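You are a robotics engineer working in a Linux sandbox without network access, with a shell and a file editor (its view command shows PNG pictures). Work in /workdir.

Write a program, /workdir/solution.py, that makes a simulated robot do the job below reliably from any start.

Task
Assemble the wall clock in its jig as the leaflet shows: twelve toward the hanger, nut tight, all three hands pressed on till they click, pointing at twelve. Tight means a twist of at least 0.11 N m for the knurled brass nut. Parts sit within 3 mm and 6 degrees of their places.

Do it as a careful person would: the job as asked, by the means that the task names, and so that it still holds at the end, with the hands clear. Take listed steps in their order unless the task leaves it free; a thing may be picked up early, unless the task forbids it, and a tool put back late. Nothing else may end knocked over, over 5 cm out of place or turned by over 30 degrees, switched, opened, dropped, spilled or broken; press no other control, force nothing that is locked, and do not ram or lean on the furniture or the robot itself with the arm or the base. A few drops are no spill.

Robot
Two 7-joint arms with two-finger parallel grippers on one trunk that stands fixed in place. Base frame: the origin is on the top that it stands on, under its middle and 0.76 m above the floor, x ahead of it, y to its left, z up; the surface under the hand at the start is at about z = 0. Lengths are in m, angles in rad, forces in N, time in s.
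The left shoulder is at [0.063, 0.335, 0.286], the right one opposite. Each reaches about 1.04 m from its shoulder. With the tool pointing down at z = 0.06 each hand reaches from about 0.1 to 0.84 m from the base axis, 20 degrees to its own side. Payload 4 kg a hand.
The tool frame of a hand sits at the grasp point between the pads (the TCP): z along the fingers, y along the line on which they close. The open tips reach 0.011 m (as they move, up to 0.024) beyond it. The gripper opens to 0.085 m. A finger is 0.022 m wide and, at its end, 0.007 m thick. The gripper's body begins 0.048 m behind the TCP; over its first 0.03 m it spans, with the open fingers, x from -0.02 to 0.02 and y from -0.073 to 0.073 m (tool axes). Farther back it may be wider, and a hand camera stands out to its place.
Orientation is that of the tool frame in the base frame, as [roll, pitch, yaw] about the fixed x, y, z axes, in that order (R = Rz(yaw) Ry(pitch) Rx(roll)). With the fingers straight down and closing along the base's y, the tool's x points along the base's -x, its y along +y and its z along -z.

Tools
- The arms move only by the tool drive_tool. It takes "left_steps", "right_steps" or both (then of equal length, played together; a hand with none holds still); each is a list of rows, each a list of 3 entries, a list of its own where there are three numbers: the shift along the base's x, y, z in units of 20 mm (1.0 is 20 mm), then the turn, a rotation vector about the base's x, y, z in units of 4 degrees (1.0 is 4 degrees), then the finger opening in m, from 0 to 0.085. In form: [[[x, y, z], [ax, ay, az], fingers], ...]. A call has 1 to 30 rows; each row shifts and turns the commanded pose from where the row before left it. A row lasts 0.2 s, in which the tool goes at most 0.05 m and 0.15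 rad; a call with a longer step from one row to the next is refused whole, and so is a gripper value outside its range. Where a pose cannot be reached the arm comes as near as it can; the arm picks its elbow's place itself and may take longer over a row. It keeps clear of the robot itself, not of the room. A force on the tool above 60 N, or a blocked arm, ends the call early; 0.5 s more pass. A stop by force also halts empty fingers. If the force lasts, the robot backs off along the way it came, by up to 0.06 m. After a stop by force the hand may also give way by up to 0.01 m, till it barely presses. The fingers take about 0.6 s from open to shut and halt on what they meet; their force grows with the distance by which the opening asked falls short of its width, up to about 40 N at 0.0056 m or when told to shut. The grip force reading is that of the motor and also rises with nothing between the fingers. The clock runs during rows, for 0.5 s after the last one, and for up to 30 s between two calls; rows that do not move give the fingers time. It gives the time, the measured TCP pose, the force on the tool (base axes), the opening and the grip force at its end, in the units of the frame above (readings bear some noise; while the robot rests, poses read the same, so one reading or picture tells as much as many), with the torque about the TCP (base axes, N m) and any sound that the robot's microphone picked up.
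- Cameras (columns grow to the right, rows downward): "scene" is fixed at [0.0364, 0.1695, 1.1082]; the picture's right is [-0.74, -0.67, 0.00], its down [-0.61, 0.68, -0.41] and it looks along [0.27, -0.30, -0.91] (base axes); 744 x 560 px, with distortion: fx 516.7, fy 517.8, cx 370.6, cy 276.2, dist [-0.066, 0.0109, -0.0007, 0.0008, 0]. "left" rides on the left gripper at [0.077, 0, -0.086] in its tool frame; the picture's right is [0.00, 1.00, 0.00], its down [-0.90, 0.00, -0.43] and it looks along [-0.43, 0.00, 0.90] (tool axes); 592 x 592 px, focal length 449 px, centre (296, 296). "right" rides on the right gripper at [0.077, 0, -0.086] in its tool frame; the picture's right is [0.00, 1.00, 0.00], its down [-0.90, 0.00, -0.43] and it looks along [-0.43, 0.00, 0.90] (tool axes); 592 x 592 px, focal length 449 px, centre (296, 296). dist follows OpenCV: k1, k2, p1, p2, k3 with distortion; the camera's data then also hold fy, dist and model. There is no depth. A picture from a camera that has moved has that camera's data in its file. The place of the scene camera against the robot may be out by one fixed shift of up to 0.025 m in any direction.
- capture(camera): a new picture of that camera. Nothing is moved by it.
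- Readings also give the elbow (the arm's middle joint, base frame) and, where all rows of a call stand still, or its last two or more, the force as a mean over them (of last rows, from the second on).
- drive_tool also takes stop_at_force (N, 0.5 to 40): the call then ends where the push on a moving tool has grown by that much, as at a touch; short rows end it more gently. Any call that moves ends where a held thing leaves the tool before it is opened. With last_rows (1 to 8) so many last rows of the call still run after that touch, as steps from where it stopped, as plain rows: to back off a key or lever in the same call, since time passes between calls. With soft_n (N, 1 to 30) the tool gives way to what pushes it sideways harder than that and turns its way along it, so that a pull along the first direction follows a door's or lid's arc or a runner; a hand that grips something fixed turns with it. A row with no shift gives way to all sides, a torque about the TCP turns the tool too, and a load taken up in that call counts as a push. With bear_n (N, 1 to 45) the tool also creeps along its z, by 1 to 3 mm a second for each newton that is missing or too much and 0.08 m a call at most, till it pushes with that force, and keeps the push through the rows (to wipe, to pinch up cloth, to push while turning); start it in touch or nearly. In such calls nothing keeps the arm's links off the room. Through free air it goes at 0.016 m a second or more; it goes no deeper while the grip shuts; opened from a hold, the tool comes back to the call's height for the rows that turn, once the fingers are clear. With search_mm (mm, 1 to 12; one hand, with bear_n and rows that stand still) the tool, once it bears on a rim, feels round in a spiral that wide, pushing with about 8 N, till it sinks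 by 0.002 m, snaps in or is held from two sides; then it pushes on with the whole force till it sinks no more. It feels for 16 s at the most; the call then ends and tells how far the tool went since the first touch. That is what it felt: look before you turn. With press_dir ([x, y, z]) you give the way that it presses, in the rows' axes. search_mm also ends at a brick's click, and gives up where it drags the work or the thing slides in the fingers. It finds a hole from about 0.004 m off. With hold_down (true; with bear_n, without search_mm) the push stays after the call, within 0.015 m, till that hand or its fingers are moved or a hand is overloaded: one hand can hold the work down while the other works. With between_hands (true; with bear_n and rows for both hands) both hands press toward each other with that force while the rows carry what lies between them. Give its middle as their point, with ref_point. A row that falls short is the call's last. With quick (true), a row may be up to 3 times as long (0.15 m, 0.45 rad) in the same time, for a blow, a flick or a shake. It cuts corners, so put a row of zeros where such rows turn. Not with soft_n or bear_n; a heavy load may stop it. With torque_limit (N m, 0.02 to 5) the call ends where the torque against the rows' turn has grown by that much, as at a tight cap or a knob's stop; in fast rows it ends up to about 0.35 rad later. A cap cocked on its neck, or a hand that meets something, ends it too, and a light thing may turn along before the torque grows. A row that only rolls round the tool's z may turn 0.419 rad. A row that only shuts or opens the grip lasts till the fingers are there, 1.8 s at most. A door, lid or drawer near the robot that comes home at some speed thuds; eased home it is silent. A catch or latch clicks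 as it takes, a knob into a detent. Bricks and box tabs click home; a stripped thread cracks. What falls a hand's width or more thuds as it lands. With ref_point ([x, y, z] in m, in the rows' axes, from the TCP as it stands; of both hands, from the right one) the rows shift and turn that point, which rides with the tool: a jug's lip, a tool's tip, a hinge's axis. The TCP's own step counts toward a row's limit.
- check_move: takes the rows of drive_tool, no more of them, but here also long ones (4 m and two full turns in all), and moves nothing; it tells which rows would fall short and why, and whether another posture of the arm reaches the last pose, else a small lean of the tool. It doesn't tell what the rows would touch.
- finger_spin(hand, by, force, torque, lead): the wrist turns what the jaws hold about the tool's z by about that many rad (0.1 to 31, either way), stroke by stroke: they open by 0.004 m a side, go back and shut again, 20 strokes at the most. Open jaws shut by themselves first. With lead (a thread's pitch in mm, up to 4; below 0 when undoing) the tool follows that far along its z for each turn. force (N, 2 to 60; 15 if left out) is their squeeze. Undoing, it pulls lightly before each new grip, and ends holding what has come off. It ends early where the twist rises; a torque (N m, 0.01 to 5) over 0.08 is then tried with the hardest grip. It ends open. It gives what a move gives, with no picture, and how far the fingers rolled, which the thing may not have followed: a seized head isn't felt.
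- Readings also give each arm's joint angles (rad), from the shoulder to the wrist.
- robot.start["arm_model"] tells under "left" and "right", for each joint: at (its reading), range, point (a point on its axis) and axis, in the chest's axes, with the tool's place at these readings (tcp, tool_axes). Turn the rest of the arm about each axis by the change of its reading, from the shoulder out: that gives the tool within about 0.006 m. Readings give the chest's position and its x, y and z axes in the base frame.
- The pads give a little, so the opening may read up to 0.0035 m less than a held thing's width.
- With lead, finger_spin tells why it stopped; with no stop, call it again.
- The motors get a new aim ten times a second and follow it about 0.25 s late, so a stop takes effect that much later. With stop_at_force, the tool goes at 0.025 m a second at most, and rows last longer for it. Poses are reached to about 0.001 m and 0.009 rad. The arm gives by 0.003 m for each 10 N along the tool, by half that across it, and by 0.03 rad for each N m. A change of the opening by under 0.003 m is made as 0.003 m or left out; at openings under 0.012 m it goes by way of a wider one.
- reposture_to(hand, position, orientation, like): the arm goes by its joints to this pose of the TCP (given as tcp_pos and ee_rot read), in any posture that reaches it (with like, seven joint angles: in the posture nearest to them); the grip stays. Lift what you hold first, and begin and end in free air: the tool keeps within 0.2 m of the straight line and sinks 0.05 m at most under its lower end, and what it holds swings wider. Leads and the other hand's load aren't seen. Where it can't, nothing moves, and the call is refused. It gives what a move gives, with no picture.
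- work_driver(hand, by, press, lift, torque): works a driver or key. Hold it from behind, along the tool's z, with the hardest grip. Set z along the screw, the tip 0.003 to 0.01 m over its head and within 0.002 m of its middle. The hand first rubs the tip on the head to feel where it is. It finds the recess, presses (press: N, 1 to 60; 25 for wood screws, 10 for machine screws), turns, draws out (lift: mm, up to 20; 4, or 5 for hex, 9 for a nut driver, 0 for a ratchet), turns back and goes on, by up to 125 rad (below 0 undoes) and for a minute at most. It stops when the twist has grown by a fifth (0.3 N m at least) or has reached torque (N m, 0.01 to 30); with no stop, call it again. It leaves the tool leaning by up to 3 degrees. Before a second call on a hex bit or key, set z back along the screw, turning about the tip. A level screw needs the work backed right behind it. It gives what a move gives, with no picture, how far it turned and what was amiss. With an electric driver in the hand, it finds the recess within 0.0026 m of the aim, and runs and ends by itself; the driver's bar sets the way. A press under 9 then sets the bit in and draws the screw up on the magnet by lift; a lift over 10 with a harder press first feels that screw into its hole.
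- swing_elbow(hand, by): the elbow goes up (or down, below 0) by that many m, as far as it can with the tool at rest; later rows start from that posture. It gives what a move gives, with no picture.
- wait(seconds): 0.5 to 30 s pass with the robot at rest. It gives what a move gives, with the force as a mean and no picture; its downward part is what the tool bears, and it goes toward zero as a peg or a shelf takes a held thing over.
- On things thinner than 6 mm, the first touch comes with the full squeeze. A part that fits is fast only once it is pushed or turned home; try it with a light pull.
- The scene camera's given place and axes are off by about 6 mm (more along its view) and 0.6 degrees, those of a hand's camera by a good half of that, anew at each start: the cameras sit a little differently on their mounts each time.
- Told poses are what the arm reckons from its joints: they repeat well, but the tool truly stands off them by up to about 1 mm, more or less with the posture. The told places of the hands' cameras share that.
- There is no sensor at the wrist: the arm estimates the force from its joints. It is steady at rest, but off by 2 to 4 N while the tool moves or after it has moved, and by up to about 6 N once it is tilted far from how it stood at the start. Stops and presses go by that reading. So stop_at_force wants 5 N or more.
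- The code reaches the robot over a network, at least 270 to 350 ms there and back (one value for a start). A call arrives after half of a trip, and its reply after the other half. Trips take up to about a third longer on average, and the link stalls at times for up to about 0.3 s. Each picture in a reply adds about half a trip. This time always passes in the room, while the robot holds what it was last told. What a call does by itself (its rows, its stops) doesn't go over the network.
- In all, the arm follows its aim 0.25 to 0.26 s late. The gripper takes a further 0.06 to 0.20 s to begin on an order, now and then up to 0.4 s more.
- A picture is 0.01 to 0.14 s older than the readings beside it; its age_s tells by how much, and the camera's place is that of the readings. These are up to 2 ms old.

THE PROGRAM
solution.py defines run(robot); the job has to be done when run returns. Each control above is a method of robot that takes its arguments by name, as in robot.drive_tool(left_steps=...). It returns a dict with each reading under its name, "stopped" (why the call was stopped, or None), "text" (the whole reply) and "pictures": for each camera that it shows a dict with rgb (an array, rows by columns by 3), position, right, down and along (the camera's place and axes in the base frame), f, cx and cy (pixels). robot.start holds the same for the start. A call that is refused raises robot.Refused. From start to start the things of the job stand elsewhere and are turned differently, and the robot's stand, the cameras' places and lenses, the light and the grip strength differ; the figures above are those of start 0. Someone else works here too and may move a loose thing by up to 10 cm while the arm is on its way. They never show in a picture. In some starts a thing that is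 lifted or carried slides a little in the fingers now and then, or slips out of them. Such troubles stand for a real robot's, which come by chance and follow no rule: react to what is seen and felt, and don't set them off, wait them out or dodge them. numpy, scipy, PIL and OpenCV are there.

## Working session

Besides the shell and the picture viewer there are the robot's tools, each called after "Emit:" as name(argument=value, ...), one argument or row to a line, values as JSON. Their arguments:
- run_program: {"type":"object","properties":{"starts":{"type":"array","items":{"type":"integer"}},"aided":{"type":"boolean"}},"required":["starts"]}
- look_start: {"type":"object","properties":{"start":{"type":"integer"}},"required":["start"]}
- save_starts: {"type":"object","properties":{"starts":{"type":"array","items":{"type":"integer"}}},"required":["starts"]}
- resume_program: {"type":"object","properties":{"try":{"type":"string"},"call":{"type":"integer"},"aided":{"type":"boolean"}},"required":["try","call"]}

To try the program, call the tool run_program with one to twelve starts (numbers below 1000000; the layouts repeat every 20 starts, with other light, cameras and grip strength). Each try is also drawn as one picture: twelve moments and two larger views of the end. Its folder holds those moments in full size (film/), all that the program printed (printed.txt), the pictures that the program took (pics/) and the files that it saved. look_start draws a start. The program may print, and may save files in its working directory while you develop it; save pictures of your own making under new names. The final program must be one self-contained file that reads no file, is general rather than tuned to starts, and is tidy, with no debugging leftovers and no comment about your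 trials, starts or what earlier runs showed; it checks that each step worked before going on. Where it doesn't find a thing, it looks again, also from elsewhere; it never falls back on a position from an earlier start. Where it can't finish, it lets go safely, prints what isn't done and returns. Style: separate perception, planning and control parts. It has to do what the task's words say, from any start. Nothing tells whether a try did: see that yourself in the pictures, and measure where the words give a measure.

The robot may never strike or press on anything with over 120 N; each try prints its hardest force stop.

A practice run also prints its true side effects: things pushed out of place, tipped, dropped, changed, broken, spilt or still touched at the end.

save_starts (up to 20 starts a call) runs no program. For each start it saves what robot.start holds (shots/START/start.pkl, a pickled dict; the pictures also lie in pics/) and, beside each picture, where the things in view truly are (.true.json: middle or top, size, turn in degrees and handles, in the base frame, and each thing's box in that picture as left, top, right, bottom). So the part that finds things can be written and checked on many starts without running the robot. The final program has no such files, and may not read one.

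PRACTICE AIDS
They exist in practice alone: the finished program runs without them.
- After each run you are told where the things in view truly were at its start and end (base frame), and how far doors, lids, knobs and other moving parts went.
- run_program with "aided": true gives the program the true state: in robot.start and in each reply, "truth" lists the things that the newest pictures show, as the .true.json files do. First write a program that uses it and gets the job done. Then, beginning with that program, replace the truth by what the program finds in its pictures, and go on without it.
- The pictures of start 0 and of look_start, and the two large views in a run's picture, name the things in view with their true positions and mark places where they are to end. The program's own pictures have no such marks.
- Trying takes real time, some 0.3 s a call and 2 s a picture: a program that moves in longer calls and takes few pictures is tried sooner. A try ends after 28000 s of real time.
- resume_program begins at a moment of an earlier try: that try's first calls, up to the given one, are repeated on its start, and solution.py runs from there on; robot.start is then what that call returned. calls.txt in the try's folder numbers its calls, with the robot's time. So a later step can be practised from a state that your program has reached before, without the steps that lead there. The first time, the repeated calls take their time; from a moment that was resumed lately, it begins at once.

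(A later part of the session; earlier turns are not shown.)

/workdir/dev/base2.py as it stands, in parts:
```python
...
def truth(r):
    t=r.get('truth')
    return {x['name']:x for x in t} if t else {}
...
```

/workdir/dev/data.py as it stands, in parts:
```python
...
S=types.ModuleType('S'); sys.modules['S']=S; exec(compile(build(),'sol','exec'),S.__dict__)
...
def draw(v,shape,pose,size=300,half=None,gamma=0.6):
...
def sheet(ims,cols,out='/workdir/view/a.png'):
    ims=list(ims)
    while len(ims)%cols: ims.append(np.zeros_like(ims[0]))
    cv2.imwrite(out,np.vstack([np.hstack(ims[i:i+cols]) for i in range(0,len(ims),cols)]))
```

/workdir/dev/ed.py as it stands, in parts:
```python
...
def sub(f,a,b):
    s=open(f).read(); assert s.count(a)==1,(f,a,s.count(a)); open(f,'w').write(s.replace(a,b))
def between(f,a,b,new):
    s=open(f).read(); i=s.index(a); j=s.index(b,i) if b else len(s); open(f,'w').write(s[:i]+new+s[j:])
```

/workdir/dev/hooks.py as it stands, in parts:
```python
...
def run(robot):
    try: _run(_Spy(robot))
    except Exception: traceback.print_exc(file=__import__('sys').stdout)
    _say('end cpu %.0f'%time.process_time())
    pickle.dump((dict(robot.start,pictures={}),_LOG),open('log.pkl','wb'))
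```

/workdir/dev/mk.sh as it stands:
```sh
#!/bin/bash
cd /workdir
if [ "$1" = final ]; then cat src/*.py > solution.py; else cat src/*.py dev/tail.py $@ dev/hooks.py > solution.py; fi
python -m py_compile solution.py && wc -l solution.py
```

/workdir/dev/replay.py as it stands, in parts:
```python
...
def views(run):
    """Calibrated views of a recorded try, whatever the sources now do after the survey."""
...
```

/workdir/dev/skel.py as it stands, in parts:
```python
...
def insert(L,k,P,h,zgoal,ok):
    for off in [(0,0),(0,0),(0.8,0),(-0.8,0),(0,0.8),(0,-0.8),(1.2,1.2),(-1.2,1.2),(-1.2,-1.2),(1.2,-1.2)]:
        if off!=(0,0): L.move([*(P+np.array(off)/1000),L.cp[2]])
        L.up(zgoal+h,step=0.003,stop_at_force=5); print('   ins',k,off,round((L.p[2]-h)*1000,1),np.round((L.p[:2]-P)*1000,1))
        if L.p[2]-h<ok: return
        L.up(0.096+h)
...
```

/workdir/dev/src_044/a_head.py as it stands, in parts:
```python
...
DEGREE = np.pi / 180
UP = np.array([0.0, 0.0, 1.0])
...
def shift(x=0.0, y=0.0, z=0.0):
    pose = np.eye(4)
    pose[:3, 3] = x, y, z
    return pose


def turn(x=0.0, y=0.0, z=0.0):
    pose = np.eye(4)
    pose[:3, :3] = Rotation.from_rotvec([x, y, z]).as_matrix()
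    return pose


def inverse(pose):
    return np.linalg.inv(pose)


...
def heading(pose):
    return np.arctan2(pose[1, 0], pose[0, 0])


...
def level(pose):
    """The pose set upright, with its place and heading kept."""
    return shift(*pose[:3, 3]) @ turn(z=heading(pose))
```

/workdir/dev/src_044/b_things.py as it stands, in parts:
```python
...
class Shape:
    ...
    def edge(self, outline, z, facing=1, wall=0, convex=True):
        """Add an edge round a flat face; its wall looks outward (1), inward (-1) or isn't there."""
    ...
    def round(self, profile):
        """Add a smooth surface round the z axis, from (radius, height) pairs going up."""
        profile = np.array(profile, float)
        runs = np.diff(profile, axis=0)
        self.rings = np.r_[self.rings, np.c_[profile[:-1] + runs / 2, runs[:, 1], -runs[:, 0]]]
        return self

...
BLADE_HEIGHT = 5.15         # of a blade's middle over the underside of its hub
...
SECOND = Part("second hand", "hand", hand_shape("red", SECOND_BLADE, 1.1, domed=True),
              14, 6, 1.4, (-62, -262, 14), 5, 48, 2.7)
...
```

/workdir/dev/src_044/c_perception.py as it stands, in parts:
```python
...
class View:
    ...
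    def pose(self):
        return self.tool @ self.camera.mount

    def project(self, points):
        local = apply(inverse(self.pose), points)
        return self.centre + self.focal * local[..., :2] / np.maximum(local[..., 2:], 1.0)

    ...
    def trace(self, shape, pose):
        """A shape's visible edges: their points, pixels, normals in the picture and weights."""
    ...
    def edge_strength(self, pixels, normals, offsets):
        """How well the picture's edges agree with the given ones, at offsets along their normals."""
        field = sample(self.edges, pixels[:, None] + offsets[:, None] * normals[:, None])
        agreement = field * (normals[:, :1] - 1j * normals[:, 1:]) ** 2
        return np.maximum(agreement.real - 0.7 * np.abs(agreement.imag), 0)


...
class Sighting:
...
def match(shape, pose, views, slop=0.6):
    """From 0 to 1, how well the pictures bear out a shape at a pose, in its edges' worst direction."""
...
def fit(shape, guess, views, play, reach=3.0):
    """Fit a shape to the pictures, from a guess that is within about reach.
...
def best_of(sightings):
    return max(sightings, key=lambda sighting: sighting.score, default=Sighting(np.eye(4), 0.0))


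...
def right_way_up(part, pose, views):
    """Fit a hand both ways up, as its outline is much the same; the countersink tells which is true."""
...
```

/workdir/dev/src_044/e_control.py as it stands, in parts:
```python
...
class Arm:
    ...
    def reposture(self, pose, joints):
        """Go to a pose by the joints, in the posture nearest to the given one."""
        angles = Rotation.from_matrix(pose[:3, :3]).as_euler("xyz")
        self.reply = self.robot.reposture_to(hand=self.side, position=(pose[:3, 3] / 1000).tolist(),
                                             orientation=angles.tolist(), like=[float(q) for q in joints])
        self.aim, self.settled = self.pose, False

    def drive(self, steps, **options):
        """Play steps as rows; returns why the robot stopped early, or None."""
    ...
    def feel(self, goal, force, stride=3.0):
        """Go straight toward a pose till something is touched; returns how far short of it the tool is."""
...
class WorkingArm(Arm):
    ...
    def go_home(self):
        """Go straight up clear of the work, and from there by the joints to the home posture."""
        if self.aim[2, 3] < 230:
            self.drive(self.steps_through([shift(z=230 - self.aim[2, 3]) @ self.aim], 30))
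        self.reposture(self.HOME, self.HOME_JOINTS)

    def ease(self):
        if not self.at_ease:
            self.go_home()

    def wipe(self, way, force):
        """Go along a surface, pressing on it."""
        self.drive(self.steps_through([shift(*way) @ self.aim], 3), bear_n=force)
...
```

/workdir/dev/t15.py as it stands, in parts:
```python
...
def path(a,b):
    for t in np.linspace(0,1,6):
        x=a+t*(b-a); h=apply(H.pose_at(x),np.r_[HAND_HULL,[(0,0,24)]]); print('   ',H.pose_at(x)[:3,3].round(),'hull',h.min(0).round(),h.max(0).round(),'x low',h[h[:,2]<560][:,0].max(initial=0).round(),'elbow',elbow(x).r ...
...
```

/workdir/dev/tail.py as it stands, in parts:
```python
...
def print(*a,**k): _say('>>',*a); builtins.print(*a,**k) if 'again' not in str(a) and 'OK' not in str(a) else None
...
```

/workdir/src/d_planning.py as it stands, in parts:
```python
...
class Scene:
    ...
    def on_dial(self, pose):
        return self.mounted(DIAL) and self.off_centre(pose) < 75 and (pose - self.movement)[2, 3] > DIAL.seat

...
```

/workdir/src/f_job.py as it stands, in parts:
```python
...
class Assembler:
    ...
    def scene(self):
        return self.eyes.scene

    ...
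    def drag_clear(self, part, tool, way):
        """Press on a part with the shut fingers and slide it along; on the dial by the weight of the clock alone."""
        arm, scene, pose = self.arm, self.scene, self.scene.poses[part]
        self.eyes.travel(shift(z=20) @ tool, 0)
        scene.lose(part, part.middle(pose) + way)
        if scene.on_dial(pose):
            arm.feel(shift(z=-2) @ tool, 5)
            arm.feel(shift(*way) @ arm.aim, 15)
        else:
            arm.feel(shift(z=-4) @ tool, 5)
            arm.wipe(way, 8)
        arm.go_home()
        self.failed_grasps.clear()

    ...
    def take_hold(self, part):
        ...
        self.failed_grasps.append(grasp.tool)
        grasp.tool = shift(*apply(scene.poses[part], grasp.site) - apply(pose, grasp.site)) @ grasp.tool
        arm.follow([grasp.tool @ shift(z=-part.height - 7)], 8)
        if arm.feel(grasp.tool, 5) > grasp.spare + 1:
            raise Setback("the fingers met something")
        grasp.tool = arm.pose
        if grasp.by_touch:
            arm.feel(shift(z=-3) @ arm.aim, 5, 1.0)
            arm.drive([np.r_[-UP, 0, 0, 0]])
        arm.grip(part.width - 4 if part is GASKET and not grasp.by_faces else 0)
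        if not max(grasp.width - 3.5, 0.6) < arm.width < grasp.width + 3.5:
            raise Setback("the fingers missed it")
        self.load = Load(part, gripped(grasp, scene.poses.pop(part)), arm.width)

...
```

```bash
cd /workdir; cp -r src dev/src_045; grep -n "^def fit" -A42 src/c_perception.py; grep -n "^def recognise" -A45 src/c_perception.py; cat dev/replay.py; cat dev/t34.py
```

```text
169:def fit(shape, guess, views, play, reach=3.0):
170-    """Fit a shape to the pictures, from a guess that is within about reach.
171-
172-    play: the guess's standard errors in (x, y, z, tilt, heading), as mm and degrees.
173-    """
174-    stiffness = np.diag(1 / np.r_[play[:3], np.array(play)[[3, 3, 4]] * DEGREE] ** 2)
175-    pose = guess
176-    scales = [v.focal / np.linalg.norm(guess[:3, 3] - v.pose[:3, 3]) for v in views]
177-    for share in [1, 1, 0.7, 0.5, 0.35, 0.25, 0.15, 0.1, 0, 0]:
178-        matrix, vector = stiffness, stiffness @ step_between(pose, guess)
179-        for view, scale in zip(views, scales):
180-            more = edge_equations(shape, pose, view, max(1.0, 0.7 * reach * share * scale))
181-            matrix, vector = matrix + more[0], vector + more[1]
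182-        pose = nudged(pose, np.linalg.solve(matrix, vector))
183-    return Sighting(pose, match(shape, pose, views))
184-
185-
186-def scan(shape, view, centre, radius, attitudes, cell=0.8, count=4):
187-    """Slide a shape in each attitude over a picture, round a point; gives the likeliest poses."""
188-    extent = np.linalg.norm(shape.edges[:, :3], axis=1).max() + 6
189-    margin = int(np.ceil(extent / cell))
190-    half = (int(radius / cell) + margin) * cell
191-    rgb, shown = view.flatten(shift(*centre), half, cell)
192-    edges = cv2.GaussianBlur(edge_field(rgb, 0.8)[..., None].view(np.float32), (0, 0), 1.0)
193-    field = np.dstack([edges, view.camera.likeness(rgb, shape.colour)]).astype(np.float32) * shown[..., None]
194-    eye = view.pose[:3, 3] - centre
195-
196-    def cells(points):
197-        return (eye[:2] + (points - eye)[:, :2] * eye[2] / (eye[2] - points[:, 2:])) / cell
198-
199-    hits = []
200-    for attitude in attitudes:
201-        points, runs, clearness = shape.contour(apply(inverse(attitude), eye))
202-        places = cells(apply(attitude, points))
203-        runs = (cells(apply(attitude, points + runs)) - places) @ (1j, 1)
204-        strokes = clearness * runs ** 2 / (np.abs(runs) + 1e-9)
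205-        strokes = np.conj(strokes) / np.abs(strokes).sum()
206-        core = cells(apply(attitude, shape.core))
207-        spots = np.rint(np.r_[places, core]).astype(int)
208-        corner = spots.min(0)
209-        template = np.zeros((*(spots.max(0) - corner + 1)[::-1], 3), np.float32)
210-        values = np.r_[np.c_[strokes.real, strokes.imag, np.zeros(len(strokes))],
211-                       np.tile([0, 0, 0.3 / len(core)], (len(core), 1))]
273:def recognise(part, views, centre, radius, thorough):
274-    """Search round a point for a part lying in any way; more views than one give its depth."""
275-    cell = 1.5 if part.kind == "dial" else 0.8
276-    sightings = []
277-    for view, group in itertools.product(views, attitudes(part, thorough)):
278-        for pose in scan(part.shape, view, centre, radius, group, cell, 2):
279-            if len(views) > 1:
280-                ray = pose[:3, 3] - view.pose[:3, 3]
281-                deeper = [shift(*(ray * z / ray[2])) @ pose for z in np.arange(-24, 25, 1.5) * cell]
282-                pose = max(deeper, key=lambda p: match(part.shape, p, views, 3.0))
283-            sightings.append(fit(part.shape, pose, views, (5, 5, 5, 15, 10), 3 * cell))
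284-    best = polish(part.shape, best_of(sightings), views, 3 * cell) if thorough else best_of(sightings)
285-    if part.kind == "ring" and best.pose[2, 2] < 0:
286-        best.pose = part.turned_over(best.pose)
287-    if part.kind == "hand" and thorough and abs(best.pose[2, 2]) > 0.6:
288-        best = right_way_up(part, best.pose, views)
289-    return best_of([best, fit(part.shape, best.pose, views, (5, 5, 5, 15, 10), 1.5)])
290-
291-
292-def locate_movement(view, centre):
293-    shape = movement_shape(body=True)
294-    guesses = scan(shape, view, centre, 150, headings(48), 1.0, 6)
295-    return best_of([fit(shape, guess, [view], (5, 5, 3, 0.1, 10)) for guess in guesses])
296-
297-
298-def follow_marks(views, face, levels):
299-    """Where the same marks of the dial's face lie in each picture, and which of them were found."""
300-    half, cell = 80, 0.4
301-    flats = []
302-    for view in views:
303-        rgb, shown = view.flatten(face, half, cell)
304-        grey = rgb.mean(2)
305-        even = cv2.GaussianBlur(grey, (0, 0), 1.0) / (cv2.GaussianBlur(grey, (0, 0), 14) + 10)
306-        flats.append((np.clip(150 * even, 0, 255).astype(np.uint8), cv2.erode(np.uint8(shown), np.ones((21, 21)))))
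307-    radius = np.hypot(*(np.indices(flats[0][0].shape) * cell - half))
308-    mask = np.uint8((radius > 12) & (radius < 60)) * flats[0][1]
309-    marks = cv2.goodFeaturesToTrack(flats[0][0], 80, 0.05, 12, mask=mask, blockSize=9)
310-    if marks is None:
311-        return None, np.zeros((len(views), 0), bool)
312-    pixels, found = [], []
313-    for view, (flat, shown) in zip(views, flats):
314-        places, status, error = cv2.calcOpticalFlowPyrLK(flats[0][0], flat, marks, None, maxLevel=levels)
315-        pixels.append(view.project(apply(face, at_height(places[:, 0] * cell - half, 0))))
316-        found.append((status[:, 0] > 0) & (error[:, 0] < 12) & (sample(shown, places[:, 0]) > 0))
317-    return pixels, np.array(found)
318-
from data import *
class End(Exception): pass
class Fake:
    class Refused(Exception): pass
    def __init__(s,run,upto=None):
        s.start,s.log=pickle.load(open(glob.glob('/workdir/runs/%s/log.pkl'%run)[0],'rb')); s.i=0; s.upto=upto or len(s.log); s.truth={}
    def __getattr__(s,n):
        def f(**kw):
            if s.i>=s.upto or s.log[s.i][0]!=n: raise End('%d %s'%(s.i,n))
            r=dict(s.log[s.i][2]); s.i+=1
            r['pictures']={k:dict(v,rgb=cv2.imdecode(v['rgb'],1)) for k,v in r['pictures'].items()}
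            for t in r.get('truth') or []: s.truth[t['name']]=t
            return r
        return f
def replay(run,upto=None,check=False):
    """Re-run the current sources on a recorded try. Returns assembler, views."""
    R=Fake(run,upto); A=S.Assembler(R); V=[]
    old=A.arm.photograph
    def ph(c,d):
        v=old(c,d); v.name='p%d c%d'%(len(V)+1,R.i); v.truth=dict(R.truth); V.append(v); return v
    A.arm.photograph=ph
    try: A.assemble()
    except (End,S.Trouble,S.Setback) as e: print('replay ended:',repr(e))
    return A,V
def views(run):
    """Calibrated views of a recorded try, whatever the sources now do after the survey."""
    R=Fake(run); A=S.Assembler(R)
    A.arm.ease=lambda: (A.arm.go_home() if any(x[0]=='reposture_to' for x in R.log[R.i:R.i+2]) else None)
    try: A.helper.stow(); A.arm.go_home(); A.eyes.survey()
    except Exception as e: print('survey',repr(e))
    V=[None]; w=85
    for i,(n,kw,r) in enumerate(R.log):
        w=r.get('left_width',w/1000)*1000
        if n=='capture':
            p=r['pictures']['left']; told=shift(*1000*np.array(p['position'])); told[:3,:3]=Rotation.from_matrix(np.c_[p['right'],p['down'],p['along']]).as_matrix()
            V.append((p,shift(z=A.arm.datum)@told@inverse(CAMERA_MOUNT),w,r.get('truth')))
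    def get(k):
        p,T,w,t=V[k]; v=View(dict(p,rgb=cv2.imdecode(p['rgb'],1)),T,w,A.eyes.camera); v.name='p%d'%k; v.truth={x['name']:x for x in t or []}; return v
    return A,get
from replay import *
A,get=views('044_start811')
ims=[]
for k in (57,58,59,66,67,68,71,72,73):
    v=get(k); t=v.truth['hour hand']; c=np.array(t['centre'])*1000; p=v.project(np.array([c]))[0]; k_=330/2/100
    ims.append(cv2.warpAffine((255*(v.rgb[:,:,::-1]/255)**0.7).astype(np.uint8),np.array([[-k_,0,165+k_*p[0]],[0,-k_,165+k_*p[1]]]),(330,330),flags=cv2.INTER_CUBIC))
    print(k,{n:(x['centre'],x.get('tilt')) for n,x in v.truth.items() if n in('hour hand','berry clock dial','clock movement')})
sheet(ims,3)
```

```bash
cd /workdir; sed -n 228,272p src/c_perception.py
python - <<'E'
import sys; sys.path.insert(0,'dev')
from ed import *
sub(C,'''    if part.kind == "hand" and thorough and abs(best.pose[2, 2]) > 0.6:
        best = right_way_up(part, best.pose, views)
    return best_of([best, fit(part.shape, best.pose, views, (5, 5, 5, 15, 10), 1.5)])
''','''    if part.kind == "hand" and thorough and abs(best.pose[2, 2]) > 0.6:
        best = right_way_up(part, best.pose, views)
    best = best_of([best, fit(part.shape, best.pose, views, (5, 5, 5, 15, 10), 1.5)])
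    return unrolled(part, best, views) if part is SECOND and thorough else best
''')
sub(C,'''def recognise(part, views, centre, radius, thorough):''','''def unrolled(part, found, views):
    """A thin blade hardly shows its roll: where it seems to lie half rolled, it more likely lies flat."""
    roll, axis = np.arctan2(found.pose[2, 1], found.pose[2, 2]), shift(z=BLADE_HEIGHT)
    if abs(roll) > 45 * DEGREE:
        return found
    flat = fit(part.shape, found.pose @ axis @ turn(x=-roll) @ inverse(axis), views, (3, 3, 3, 0.5, 5), 1.5)
    return flat if flat.score > 0.85 * found.score else found


def recognise(part, views, centre, radius, thorough):''')
E
cat > dev/t35.py <<'E'
from replay import *
import sys
def show(p): return '%s t%s h%.1f'%(p[:3,3].round(1),np.degrees(np.arctan2(p[:2,2],p[2,2])).round(),np.degrees(heading(p)))
for run,ks in [('045_start856',[67,94,104,111]),('045_start857',[83,90,97,104,111])]:
    A,get=views(run)
    for k in ks:
        V=[get(k-2),get(k-1),get(k)]; t=V[-1].truth['second hand']; c=np.array(t['centre'])*1000
        old=S.unrolled; S.unrolled=lambda p,f,v:f
        f=S.recognise(S.SECOND,V,c,45,True); S.unrolled=old
        roll=np.arctan2(f.pose[2,1],f.pose[2,2]); ax=shift(z=5.15)
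        g=S.fit(S.SECOND.shape,f.pose@ax@turn(x=-roll)@inverse(ax),V,(3,3,3,0.5,5),1.5)
        print(run,k,show(f.pose),'%.2f'%f.score,'|',show(g.pose),'%.2f'%g.score,'| true',t['foot_top_z'],t['tilt'],flush=True)
E
dev/mk.sh final; head -20 dev/data.py; cd dev; time python t35.py
```

```text
def attitudes(part, thorough):
    """The ways in which a part may lie, in groups that are searched for one by one."""
    def leaning(angles, ways):
        return [way @ turn(y=angle * DEGREE) for angle in angles for way in ways]

    if part.kind == "dial":
        return [[np.eye(4)], leaning((12, 24, 36), headings(12))]
    if part.kind == "ring":
        return [[np.eye(4)], leaning((25, 50), headings(8)), leaning([90], headings(24)[:12])]
    rolls = (0, 90, -90, 180, 45, -45) if thorough else (0, 90, -90)
    pitches = (3, -28, 28) if thorough else (3,)
    return [[lean @ turn(x=roll * DEGREE) for lean in leaning(pitches, headings(48))] for roll in rolls]


def best_of(sightings):
    return max(sightings, key=lambda sighting: sighting.score, default=Sighting(np.eye(4), 0.0))


def turned_to_match(shape, pose, views):
    """The pose turned about its own axis to where the shape matches best."""
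    return max((pose @ way for way in headings(180)), key=lambda p: match(shape, p, views, 1.5))


def polish(shape, sighting, views, size):
    """Fit again from all round a sighting, as long as that finds a better match."""
    steps = np.diag([size, size, size, 8 * DEGREE, 8 * DEGREE, 4 * DEGREE])
    for _ in range(4):
        rival = best_of([fit(shape, nudged(sighting.pose, step), views, (5, 5, 5, 15, 10), size)
                         for step in (*steps, *-steps)])
        if rival.score < sighting.score + 0.02:
            break
        sighting = rival
    return sighting


def right_way_up(part, pose, views):
    """Fit a hand both ways up, as its outline is much the same; the countersink tells which is true."""
    pitches = [turn(y=pitch * DEGREE) for pitch in (-6, 0, 6)]
    fits = [best_of([fit(part.shape, guess @ pitch, views, (3, 3, 3, 8, 5), 2) for pitch in pitches])
            for guess in (pose, part.turned_over(pose))]
    overturned, upright = sorted(fits, key=lambda sighting: sighting.pose[2, 2])
    return overturned if match(part.shape.underside, overturned.pose, views) > 0.18 else upright


2023 solution.py
import sys,pickle,glob,numpy as np,cv2,types
sys.path.insert(0,'/workdir/dev')
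def build(parts=None):
    return ''.join(open(f).read() for f in sorted(glob.glob('/workdir/src/*.py')))
S=types.ModuleType('S'); sys.modules['S']=S; exec(compile(build(),'sol','exec'),S.__dict__)
globals().update({k:v for k,v in S.__dict__.items() if not k.startswith('__')})
np.set_printoptions(precision=2,suppress=True,linewidth=250)
import cal_test
np.set_printoptions(precision=1,suppress=True,linewidth=250)
TN={'gasket':'rubber gasket','dial':'berry clock dial','washer':'steel washer','nut':'knurled brass nut','hour hand':'hour hand','minute hand':'minute hand','second hand':'second hand'}
HUB={'hour hand':17.5,'minute hand':28,'second hand':28.5}
def truth_pose(truth,part):
    t=truth.get(TN[part.name])
    if t is None: return None
    a=np.radians(t['yaw']+90); c=np.array(t['centre'][:2])*1000-HUB.get(part.name,0)*np.array([np.cos(a),np.sin(a)])
    return shift(*c,t['foot_top_z'][0]*1000)@turn(z=a)
class Old:
    def __init__(s,run):
        s.L,b=cal_test.load('/workdir/runs/'+run); x=cal_test.calib(s.L,'camb',verbose=False); x[:3]*=1000
        s.cam=Camera(); s.cam.mount=CAMERA_MOUNT@shift(*x[:3])@turn(*x[3:]); s.c={}; s.x=x
045_start856 67 [270.4 189.5  66.4] t[ -8. -15.] h31.1 0.31 | [270.8 188.9  66.3] t[-12.  -8.] h31.0 0.33 | true [0.064, 0.093] 18
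045_start856 94 [263.6  68.2  68.2] t[-20.   8.] h143.7 0.42 | [263.3  67.9  68.3] t[-17.  12.] h143.8 0.39 | true [0.065, 0.073] 0
045_start856 104 [218.9 170.5  65.5] t[-4. -6.] h60.2 0.37 | [218.8 170.5  65.5] t[-4. -6.] h60.3 0.37 | true [0.065, 0.083] 8
045_start856 111 [218.9 170.4  66.2] t[-4. -6.] h60.3 0.42 | [218.8 170.4  66.2] t[-4. -6.] h60.3 0.42 | true [0.065, 0.083] 8
045_start857 83 [223.2 190.5  77.8] t[-14.  39.] h103.6 0.51 | [223.1 190.5  77.7] t[-11.  39.] h103.7 0.51 | true [0.037, 0.089] 40
045_start857 90 [310.5  85.   73.2] t[-9.  8.] h160.5 0.59 | [310.6  85.3  73.1] t[-11.   4.] h160.4 0.57 | true [0.061, 0.084] 12
045_start857 97 [304.9 169.   67.6] t[-14. -33.] h-97.5 0.47 | [304.3 169.   67.7] t[ -5. -33.] h-97.8 0.43 | true [0.061, 0.074] 4
045_start857 104 [304.3 168.8  68.7] t[-14. -34.] h-97.4 0.46 | [303.9 169.   68.4] t[ -6. -35.] h-97.7 0.44 | true [0.061, 0.074] 4
045_start857 111 [304.9 168.9  67.4] t[-14. -32.] h-98.0 0.46 | [304.5 169.   67.2] t[ -6. -33.] h-98.3 0.43 | true [0.061, 0.074] 4
real	2m48.140s
user	2m47.583s
sys	0m0.638s
```

```bash
cd /workdir; grep -n "def draw" -A14 dev/data.py; grep -n "def sheet" -A6 dev/data.py; cat > dev/t36.py <<'E'
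from replay import *
A,get=views('045_start857')
ims=[]
for k in (95,96,97):
    v=get(k); t=v.truth['second hand']; c=np.array(t['centre'])*1000; p=v.project(np.array([c]))[0]; k_=400/2/130
    im=(255*(v.rgb[:,:,::-1]/255)**0.7).astype(np.uint8).copy()
    ims.append(cv2.warpAffine(im,np.array([[-k_,0,200+k_*p[0]],[0,-k_,200+k_*p[1]]]),(400,400),flags=cv2.INTER_CUBIC))
    print(k,t)
sheet(ims,3)
E
cd dev; time python t36.py
```

```text
30:def draw(v,shape,pose,size=300,half=None,gamma=0.6):
31-    pts,px,n,w,_=v.trace(shape,pose)
32-    if len(px)==0: return np.zeros((size,size,3),np.uint8)
33-    c=(px.min(0)+px.max(0))/2; half=half or (px.max(0)-px.min(0)).max()/2+10; k=size/2/half
34-    im=cv2.warpAffine((255*(v.rgb[:,:,::-1]/255)**gamma).astype(np.uint8),np.array([[-k,0,size/2+k*c[0]],[0,-k,size/2+k*c[1]]]),(size,size),flags=cv2.INTER_CUBIC)
35-    st=v.edge_strength(px,n,np.array([-.6,0,.6])).max(1)
36-    for p,s in zip(px,st): cv2.circle(im,tuple(np.rint((size/2-k*(p-c))*16).astype(int)),14,(0,255,0) if s>0.35 else (255,0,255),-1,cv2.LINE_AA,4)
37-    cv2.putText(im,getattr(v,'name',''),(2,12),0,0.4,(0,255,255),1)
38-    return im
39-def sheet(ims,cols,out='/workdir/view/a.png'):
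40-    ims=list(ims)
41-    while len(ims)%cols: ims.append(np.zeros_like(ims[0]))
42-    cv2.imwrite(out,np.vstack([np.hstack(ims[i:i+cols]) for i in range(0,len(ims),cols)]))
39:def sheet(ims,cols,out='/workdir/view/a.png'):
40-    ims=list(ims)
41-    while len(ims)%cols: ims.append(np.zeros_like(ims[0]))
42-    cv2.imwrite(out,np.vstack([np.hstack(ims[i:i+cols]) for i in range(0,len(ims),cols)]))
95 {'name': 'second hand', 'centre': [0.298, 0.139, 0.068], 'size': [0.014, 0.071, 0.008], 'yaw': 168.0, 'tilt': 4, 'foot_top_z': [0.061, 0.074]}
96 {'name': 'second hand', 'centre': [0.298, 0.139, 0.068], 'size': [0.014, 0.071, 0.008], 'yaw': 168.0, 'tilt': 4, 'foot_top_z': [0.061, 0.074]}
97 {'name': 'second hand', 'centre': [0.298, 0.139, 0.068], 'size': [0.014, 0.071, 0.008], 'yaw': 168.0, 'tilt': 4, 'foot_top_z': [0.061, 0.074]}
real	0m6.315s
user	0m6.284s
sys	0m0.252s
```

View /workdir/view/a.png

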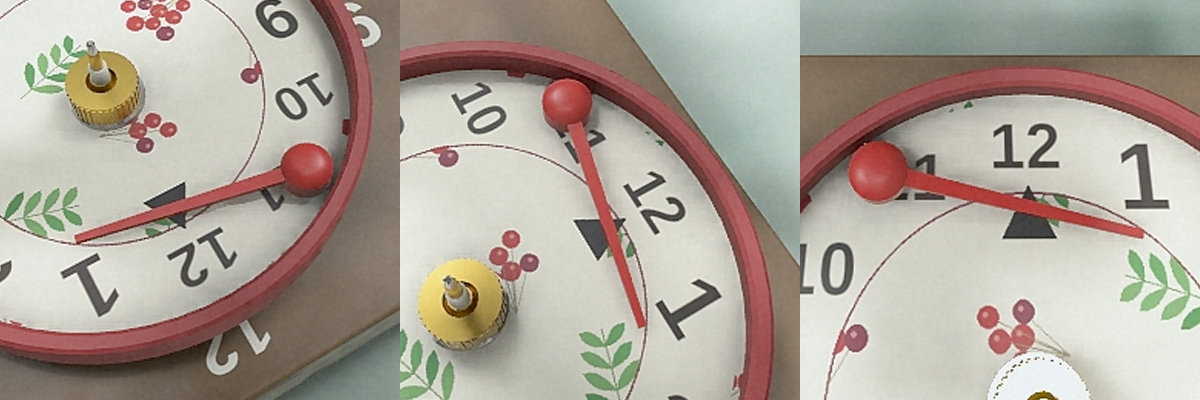

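```bash
cd /workdir; cat > dev/t35.py <<'E'
from replay import *
import sys,time
def show(p): return '%s t%s h%.1f'%(p[:3,3].round(1),np.degrees(np.arctan2(p[:2,2],p[2,2])).round(),np.degrees(heading(p)))
for run,ks in [('045_start856',[(67,270.4,189.5,66.4,31),(94,263.6,68.2,68.2,143.7),(104,218.1,169.1,66.7,55.6)]),('045_start857',[(83,223.2,190.5,77.8,103.6),(90,310.5,85,73.2,160.5),(97,304.9,169,67.6,-97.5),(104,304.3,168.8,68.7,-97.4)])]:
    A,get=views(run)
    for k,x,y,z,h in ks:
        V=[get(k-2),get(k-1),get(k)]; t=V[-1].truth['second hand']; t0=time.time()
        p=shift(x,y,z)@turn(z=np.radians(h))
        g=S.best_of([S.fit(S.SECOND.shape,p@turn(0,3*DEGREE,a*DEGREE),V,(3,3,3,5,5),2.5) for a in range(-12,13,4)])
        print(run,k,show(g.pose),'%.2f'%g.score,'| true',t['foot_top_z'],t['tilt'],'%.1fs'%(time.time()-t0),flush=True)
E
cd dev; time python t35.py
```

```text
045_start856 67 [270.5 189.4  66.5] t[ -8. -14.] h31.1 0.36 | true [0.064, 0.093] 18 0.2s
045_start856 94 [263.6  68.6  69.2] t[-4.  7.] h151.6 0.30 | true [0.065, 0.073] 0 0.2s
045_start856 104 [218.4 169.9  68.2] t[-2.  5.] h59.0 0.40 | true [0.065, 0.083] 8 0.2s
045_start857 83 [223.  191.6  78.2] t[-6.  8.] h107.6 0.15 | true [0.037, 0.089] 40 0.2s
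045_start857 90 [310.5  85.   73.1] t[-10.   7.] h160.5 0.59 | true [0.061, 0.084] 12 0.2s
045_start857 97 [304.8 168.4  65.4] t[-6. -3.] h-102.3 0.27 | true [0.061, 0.074] 4 0.2s
045_start857 104 [303.9 168.1  71.5] t[-9. -4.] h-102.0 0.30 | true [0.061, 0.074] 4 0.2s
real	0m14.551s
user	0m14.298s
sys	0m0.528s
```

```bash
cd /workdir; cat > dev/t36.py <<'E'
from replay import *
def show(p): return '%s t%s h%.1f'%(p[:3,3].round(1),np.degrees(np.arctan2(p[:2,2],p[2,2])).round(),np.degrees(heading(p)))
A,get=views('045_start857')
V=[get(k) for k in (95,96,97)]; ims=[]
a=S.fit(S.SECOND.shape,shift(304.9,169,67.6)@turn(z=np.radians(-97.5))@turn(y=np.radians(33)),V,(3,3,3,5,5),1.5)
b=S.fit(S.SECOND.shape,shift(303.9,166.9,65)@turn(z=np.radians(-102))@turn(y=np.radians(4)),V,(1,1,1,1,2),1.5)
for f in (a,b):
    print(show(f.pose),f.score,[S.match(S.SECOND.shape,f.pose,[v]) for v in V])
    ims+=[draw(v,S.SECOND.shape,f.pose,400,half=110) for v in V]
sheet(ims,3)
for v in V: print(v.pose[:3,3])
E
cd dev; time python t36.py; sed -n 60,168p ../src/c_perception.py
```

```text
[304.7 169.   67.5] t[-12. -32.] h-97.8 0.46035362789575324 [np.float64(0.15448677507543498), np.float64(0.5419585931419499), np.float64(0.6444749163434457)]
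[304.5 168.4  65.3] t[-2. -4.] h-102.4 0.29215141213154533 [np.float64(0.3235630048119751), np.float64(0.2101640332357278), np.float64(0.3371873912963104)]
[364.3 109.3 236.6]
[260.2  82.5 237.3]
[272.3 147.  236.7]
        return self.tool @ self.camera.mount

    def project(self, points):
        local = apply(inverse(self.pose), points)
        return self.centre + self.focal * local[..., :2] / np.maximum(local[..., 2:], 1.0)

    def rays(self, pixels):
        return at_height((pixels - self.centre) / self.focal, 1) @ self.pose[:3, :3].T

    def shows(self, points):
        """Which points lie in the picture and are not behind a finger."""
        pixels = self.project(points)
        shown = ((pixels > 3) & (pixels < np.array(self.rgb.shape[1::-1]) - 4)).all(-1)
        eye = self.camera.mount[:3, 3]
        sight = apply(inverse(self.tool), points) - eye
        for x, lowest, thick in [(19, 38, 1), (11, -1, 0), (7, 1, 1), (0, -1, 1), (-11, -1, 0)]:
            share = (x - eye[0]) / np.minimum(sight[..., 0], -1e-6)
            out = np.abs(eye[1] + share * sight[..., 1]) - self.opening / 2
            depth = eye[2] + share * sight[..., 2]
            rise = finger_reach(self.opening) - depth
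            back = np.where(rise > 38, 60, 15 if thick else 8)
            shown &= ~((share < 1) & (rise > lowest) & ((out > -1) & (out < back) | (depth < -47.5)))
        return shown

    def sees(self, points):
        """Which points are shown and not hidden under the dial either."""
        seen = self.shows(points)
        if self.dial is not None:
            eye, points = apply(inverse(self.dial), self.pose[:3, 3]), apply(inverse(self.dial), points)
            for z in (0, 13):
                crossings = eye[:2] + (points - eye)[:, :2] * (z - eye[2]) / np.minimum(points[:, 2:] - eye[2], -1)
                seen &= (np.hypot(*crossings.T) > 75.5) | (points[:, 2] > -5)
        return seen

    def flatten(self, plane, half, cell):
        """The picture laid onto a square of a plane, and which of it is shown."""
        steps = np.arange(-half, half + cell / 2, cell)
        points = apply(plane, np.stack([*np.meshgrid(steps, steps), np.zeros((len(steps),) * 2)], -1))
        shrink = cell * self.focal / np.linalg.norm(plane[:3, 3] - self.pose[:3, 3])
        smooth = cv2.GaussianBlur(self.rgb, (0, 0), 0.4 * shrink) if shrink > 1.3 else self.rgb
        return sample(smooth, self.project(points)), self.shows(points)

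    def trace(self, shape, pose):
        """A shape's visible edges: their points, pixels, normals in the picture and weights."""
        points, runs, clearness = shape.contour(apply(inverse(pose), self.pose[:3, 3]))
        ends = self.project(apply(pose, points + runs))
        points = apply(pose, points)
        pixels = self.project(points)
        weights = clearness * np.linalg.norm(ends - pixels, axis=1)
        shown = self.sees(points)
        normals = unit(ends - pixels)[:, ::-1] * (1, -1)
        seen_share = weights[shown].sum() / weights.sum()
        return points[shown], pixels[shown], normals[shown], weights[shown], seen_share

    def edge_strength(self, pixels, normals, offsets):
        """How well the picture's edges agree with the given ones, at offsets along their normals."""
        field = sample(self.edges, pixels[:, None] + offsets[:, None] * normals[:, None])
        agreement = field * (normals[:, :1] - 1j * normals[:, 1:]) ** 2
        return np.maximum(agreement.real - 0.7 * np.abs(agreement.imag), 0)


@dataclass
class Sighting:
    pose: np.ndarray
    score: float


def edge_equations(shape, pose, view, window):
    """Normal equations for the step that brings a shape's edges onto the nearest ones seen."""
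    points, pixels, normals, weights, _ = view.trace(shape, pose)
    if len(points) < 8:
        return np.zeros((6, 6)), np.zeros(6)
    offsets = np.arange(-np.ceil(2 * window) - 1, np.ceil(2 * window) + 2)
    strength = view.edge_strength(pixels, normals, offsets)
    before, at, after = strength[:, :-2], strength[:, 1:-1], strength[:, 2:]
    crests = offsets[1:-1] + 0.5 * (after - before) / np.maximum(2 * at - before - after, 1e-3)
    pull = ((at >= before) & (at > after)) * at * np.exp(-0.5 * (crests / window) ** 2)
    best = np.arange(len(points)), pull.argmax(1)
    local = apply(inverse(view.pose), points)
    slopes = np.c_[normals, -(normals * local[:, :2]).sum(1) / local[:, 2]] * view.focal / local[:, 2:]
    slopes = slopes @ view.pose[:3, :3].T
    jacobian = np.c_[slopes, np.cross(points - pose[:3, 3], slopes)]
    weighted = jacobian.T * (pull[best] * weights / (6 * window ** 2))
    return weighted @ jacobian, weighted @ crests[best]


def match(shape, pose, views, slop=0.6):
    """From 0 to 1, how well the pictures bear out a shape at a pose, in its edges' worst direction."""
    found = expected = 0.0
    colours, shares = [], []
    for view in views:
        points, pixels, normals, weights, share = view.trace(shape, pose)
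        if share < 0.2:
            continue
        shares.append(share)
        support = view.edge_strength(pixels, normals, np.linspace(-slop, slop, 5)).max(1)
        facing = weights[:, None] * (normals @ circle(1, 0, np.pi)[::4].T) ** 2
        found += weights.sum() * (support @ facing / (facing.sum(0) + 0.01 * weights.sum())).min()
        expected += weights.sum()
        core = apply(pose, shape.core)
        core = core[view.sees(core)]
        if len(core):
            colours.append(view.camera.likeness(sample(view.rgb, view.project(core)), shape.colour).mean())
    if not shares:
        return 0.0
    colour = min(1.0, 0.3 + 1.6 * np.mean(colours)) if colours else 1.0
    return found / expected * colour * min(1.0, max(shares) / 0.5)


real	0m6.767s
user	0m6.833s
sys	0m0.173s
```

View /workdir/view/a.png

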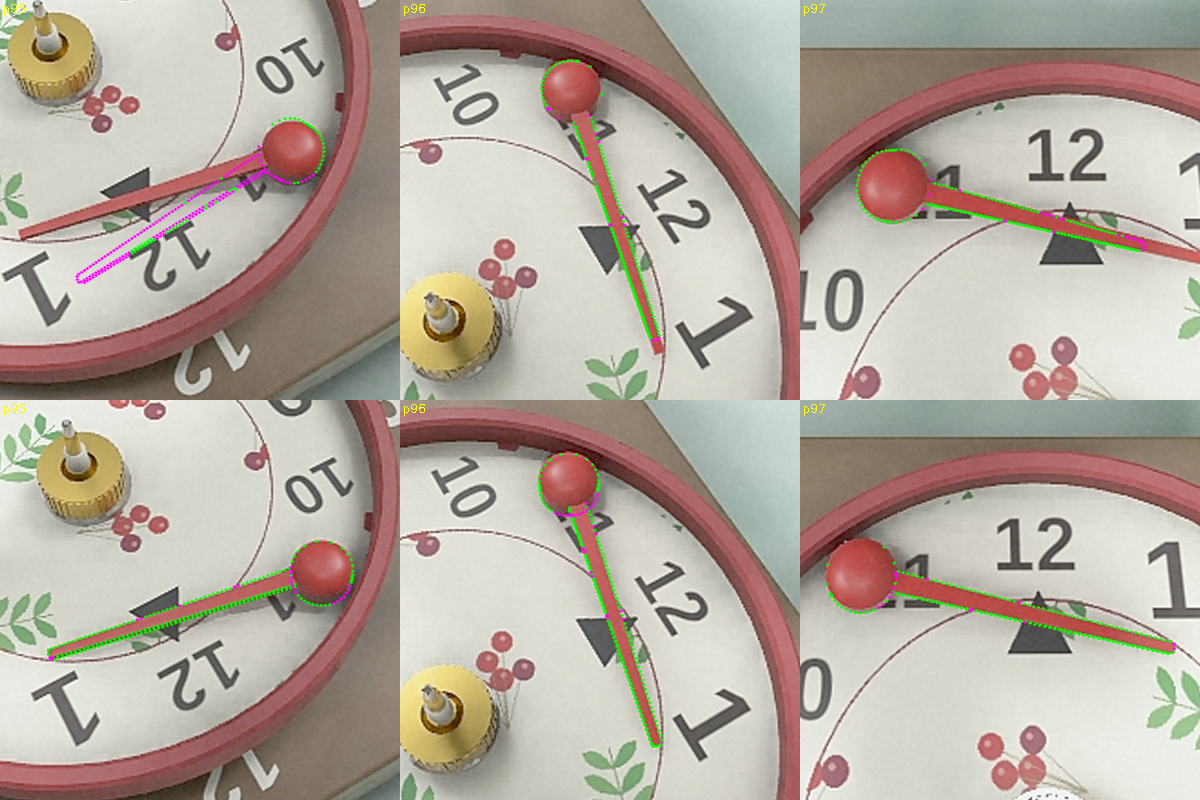

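```bash
cd /workdir; python - <<'E'
import sys; sys.path.insert(0,'dev')
from ed import *
between(C,'def unrolled(part, found, views):','def recognise(part, views, centre, radius, thorough):','''def sloped_by_blade(shape, found, views):
    """The second hand's match hangs on its round hub, which tells no slope; take the one that shows most edge."""
    def edge_shown(pose, view):
        _, pixels, normals, weights, _ = view.trace(shape, pose)
        return weights @ view.edge_strength(pixels, normals, np.array([-0.6, 0, 0.6])).max(1) if len(pixels) else 0.0

    guesses = [level(found.pose) @ turn(z=angle * DEGREE) @ turn(y=pitch * DEGREE)
               for angle in range(-12, 13, 4) for pitch in (-10, 3, 16)]
    poses = [found.pose] + [fit(shape, guess, views, (3, 3, 3, 5, 5), 2.5).pose for guess in guesses]
    return Sighting(max(poses, key=lambda pose: sum(edge_shown(pose, view) for view in views)), found.score)


''')
sub(C,'''    return unrolled(part, best, views) if part is SECOND and thorough else best
''','''    if part is SECOND and thorough and best.pose[2, 2] > 0.6:
        best = sloped_by_blade(part.shape, best, views)
    return best
''')
sub(K,'''        self.reposture(self.HOME, self.HOME_JOINTS)

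    def ease''','''        try:
            self.reposture(self.HOME, self.HOME_JOINTS)
        except self.robot.Refused:  # from a cramped posture, rows have to lead the way
            self.aim = self.pose
            self.feel(shift(*(self.HOME - self.aim)[:3, 3]) @ self.aim, 15, 20)
            self.reposture(self.HOME, self.HOME_JOINTS)

    def ease''')
sub(J,'''            arm.feel(shift(z=-2) @ tool, 5)
''','''            arm.feel(shift(z=-3.5) @ tool, 5)
''')
sub(J,'''            arm.drive([np.r_[-UP, 0, 0, 0]])
''','''            arm.drive([np.r_[-UP * (2.5 if scene.on_dial(pose) else 1.0), 0, 0, 0]])
''')
E
grep -n "def sloped_by_blade" -A14 src/c_perception.py; sed -n 1,12p dev/ed.py
cat > dev/t35.py <<'E'
from replay import *
import sys,time
def show(p): return '%s t%s h%.1f'%(p[:3,3].round(1),np.degrees(np.arctan2(p[:2,2],p[2,2])).round(),np.degrees(heading(p)))
for run,ks in [('045_start856',[(67,270.4,189.5,66.4,31,-17),(94,263.6,68.2,68.2,143.7,21),(104,218.1,169.1,66.7,55.6,29)]),('045_start857',[(83,223.2,190.5,77.8,103.6,40),(90,310.5,85,73.2,160.5,12),(97,304.9,169,67.6,-97.5,33),(104,304.3,168.8,68.7,-97.4,34)])]:
    A,get=views(run)
    for k,x,y,z,h,pi in ks:
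        V=[get(k-2),get(k-1),get(k)]; t=V[-1].truth['second hand']; t0=time.time()
        f=S.fit(S.SECOND.shape,shift(x,y,z)@turn(z=np.radians(h))@turn(y=np.radians(pi)),V,(3,3,3,5,5),1.5)
        g=S.sloped_by_blade(S.SECOND.shape,f,V)
        print(run,k,show(f.pose),'->',show(g.pose),'%.2f'%g.score,'| true',t['foot_top_z'],t['tilt'],'%.1fs'%(time.time()-t0),flush=True)
E
cd dev; time python t35.py
```

```text
273:def sloped_by_blade(shape, found, views):
274-    """The second hand's match hangs on its round hub, which tells no slope; take the one that shows most edge."""
275-    def edge_shown(pose, view):
276-        _, pixels, normals, weights, _ = view.trace(shape, pose)
277-        return weights @ view.edge_strength(pixels, normals, np.array([-0.6, 0, 0.6])).max(1) if len(pixels) else 0.0
278-
279-    guesses = [level(found.pose) @ turn(z=angle * DEGREE) @ turn(y=pitch * DEGREE)
280-               for angle in range(-12, 13, 4) for pitch in (-10, 3, 16)]
281-    poses = [found.pose] + [fit(shape, guess, views, (3, 3, 3, 5, 5), 2.5).pose for guess in guesses]
282-    return Sighting(max(poses, key=lambda pose: sum(edge_shown(pose, view) for view in views)), found.score)
283-
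284-
285-def recognise(part, views, centre, radius, thorough):
286-    """Search round a point for a part lying in any way; more views than one give its depth."""
287-    cell = 1.5 if part.kind == "dial" else 0.8
B,C,P,K,J=['/workdir/src/%s.py'%n for n in ('b_things','c_perception','d_planning','e_control','f_job')]
def sub(f,a,b):
    s=open(f).read(); assert s.count(a)==1,(f,a,s.count(a)); open(f,'w').write(s.replace(a,b))
def between(f,a,b,new):
    s=open(f).read(); i=s.index(a); j=s.index(b,i) if b else len(s); open(f,'w').write(s[:i]+new+s[j:])
045_start856 67 [270.5 189.4  66.4] t[ -9. -14.] h31.1 -> [270.5 189.4  66.5] t[ -8. -14.] h31.1 0.36 | true [0.064, 0.093] 18 0.6s
045_start856 94 [263.4  68.2  68.6] t[-19.   7.] h143.8 -> [263.8  68.3  65.8] t[-4. -4.] h145.8 0.41 | true [0.065, 0.073] 0 0.6s
045_start856 104 [218.  169.1  66.5] t[15. 25.] h55.6 -> [218.8 170.4  65.6] t[-4. -6.] h60.3 0.36 | true [0.065, 0.083] 8 0.6s
045_start857 83 [223.2 190.5  77.8] t[-13.  39.] h103.6 -> [223.2 190.5  77.8] t[-13.  39.] h103.6 0.51 | true [0.037, 0.089] 40 0.7s
045_start857 90 [310.5  85.   73.2] t[-10.   7.] h160.5 -> [310.5  85.   73.2] t[-10.   8.] h160.5 0.59 | true [0.061, 0.084] 12 0.6s
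045_start857 97 [304.7 169.   67.5] t[-12. -32.] h-97.8 -> [304.8 168.4  65.4] t[-6. -3.] h-102.3 0.46 | true [0.061, 0.074] 4 0.8s
045_start857 104 [304.3 168.9  68.6] t[-12. -34.] h-97.5 -> [304.7 168.6  64.5] t[-5. -3.] h-102.3 0.46 | true [0.061, 0.074] 4 0.9s
real	0m18.790s
user	0m18.611s
sys	0m0.468s
```

```bash
cd /workdir; python - <<'E'
import sys; sys.path.insert(0,'dev')
from ed import *
sub('dev/hooks.py',"    except Exception: traceback.print_exc(file=__import__('sys').stdout)","    except Exception as e: builtins.print('out of time') if 'out of time' in str(e) else traceback.print_exc(file=__import__('sys').stdout)")
E
awk 'length>120{print FILENAME": "FNR}' src/*.py; dev/mk.sh; cp -r src dev/src_046
```

```text
2091 solution.py
```

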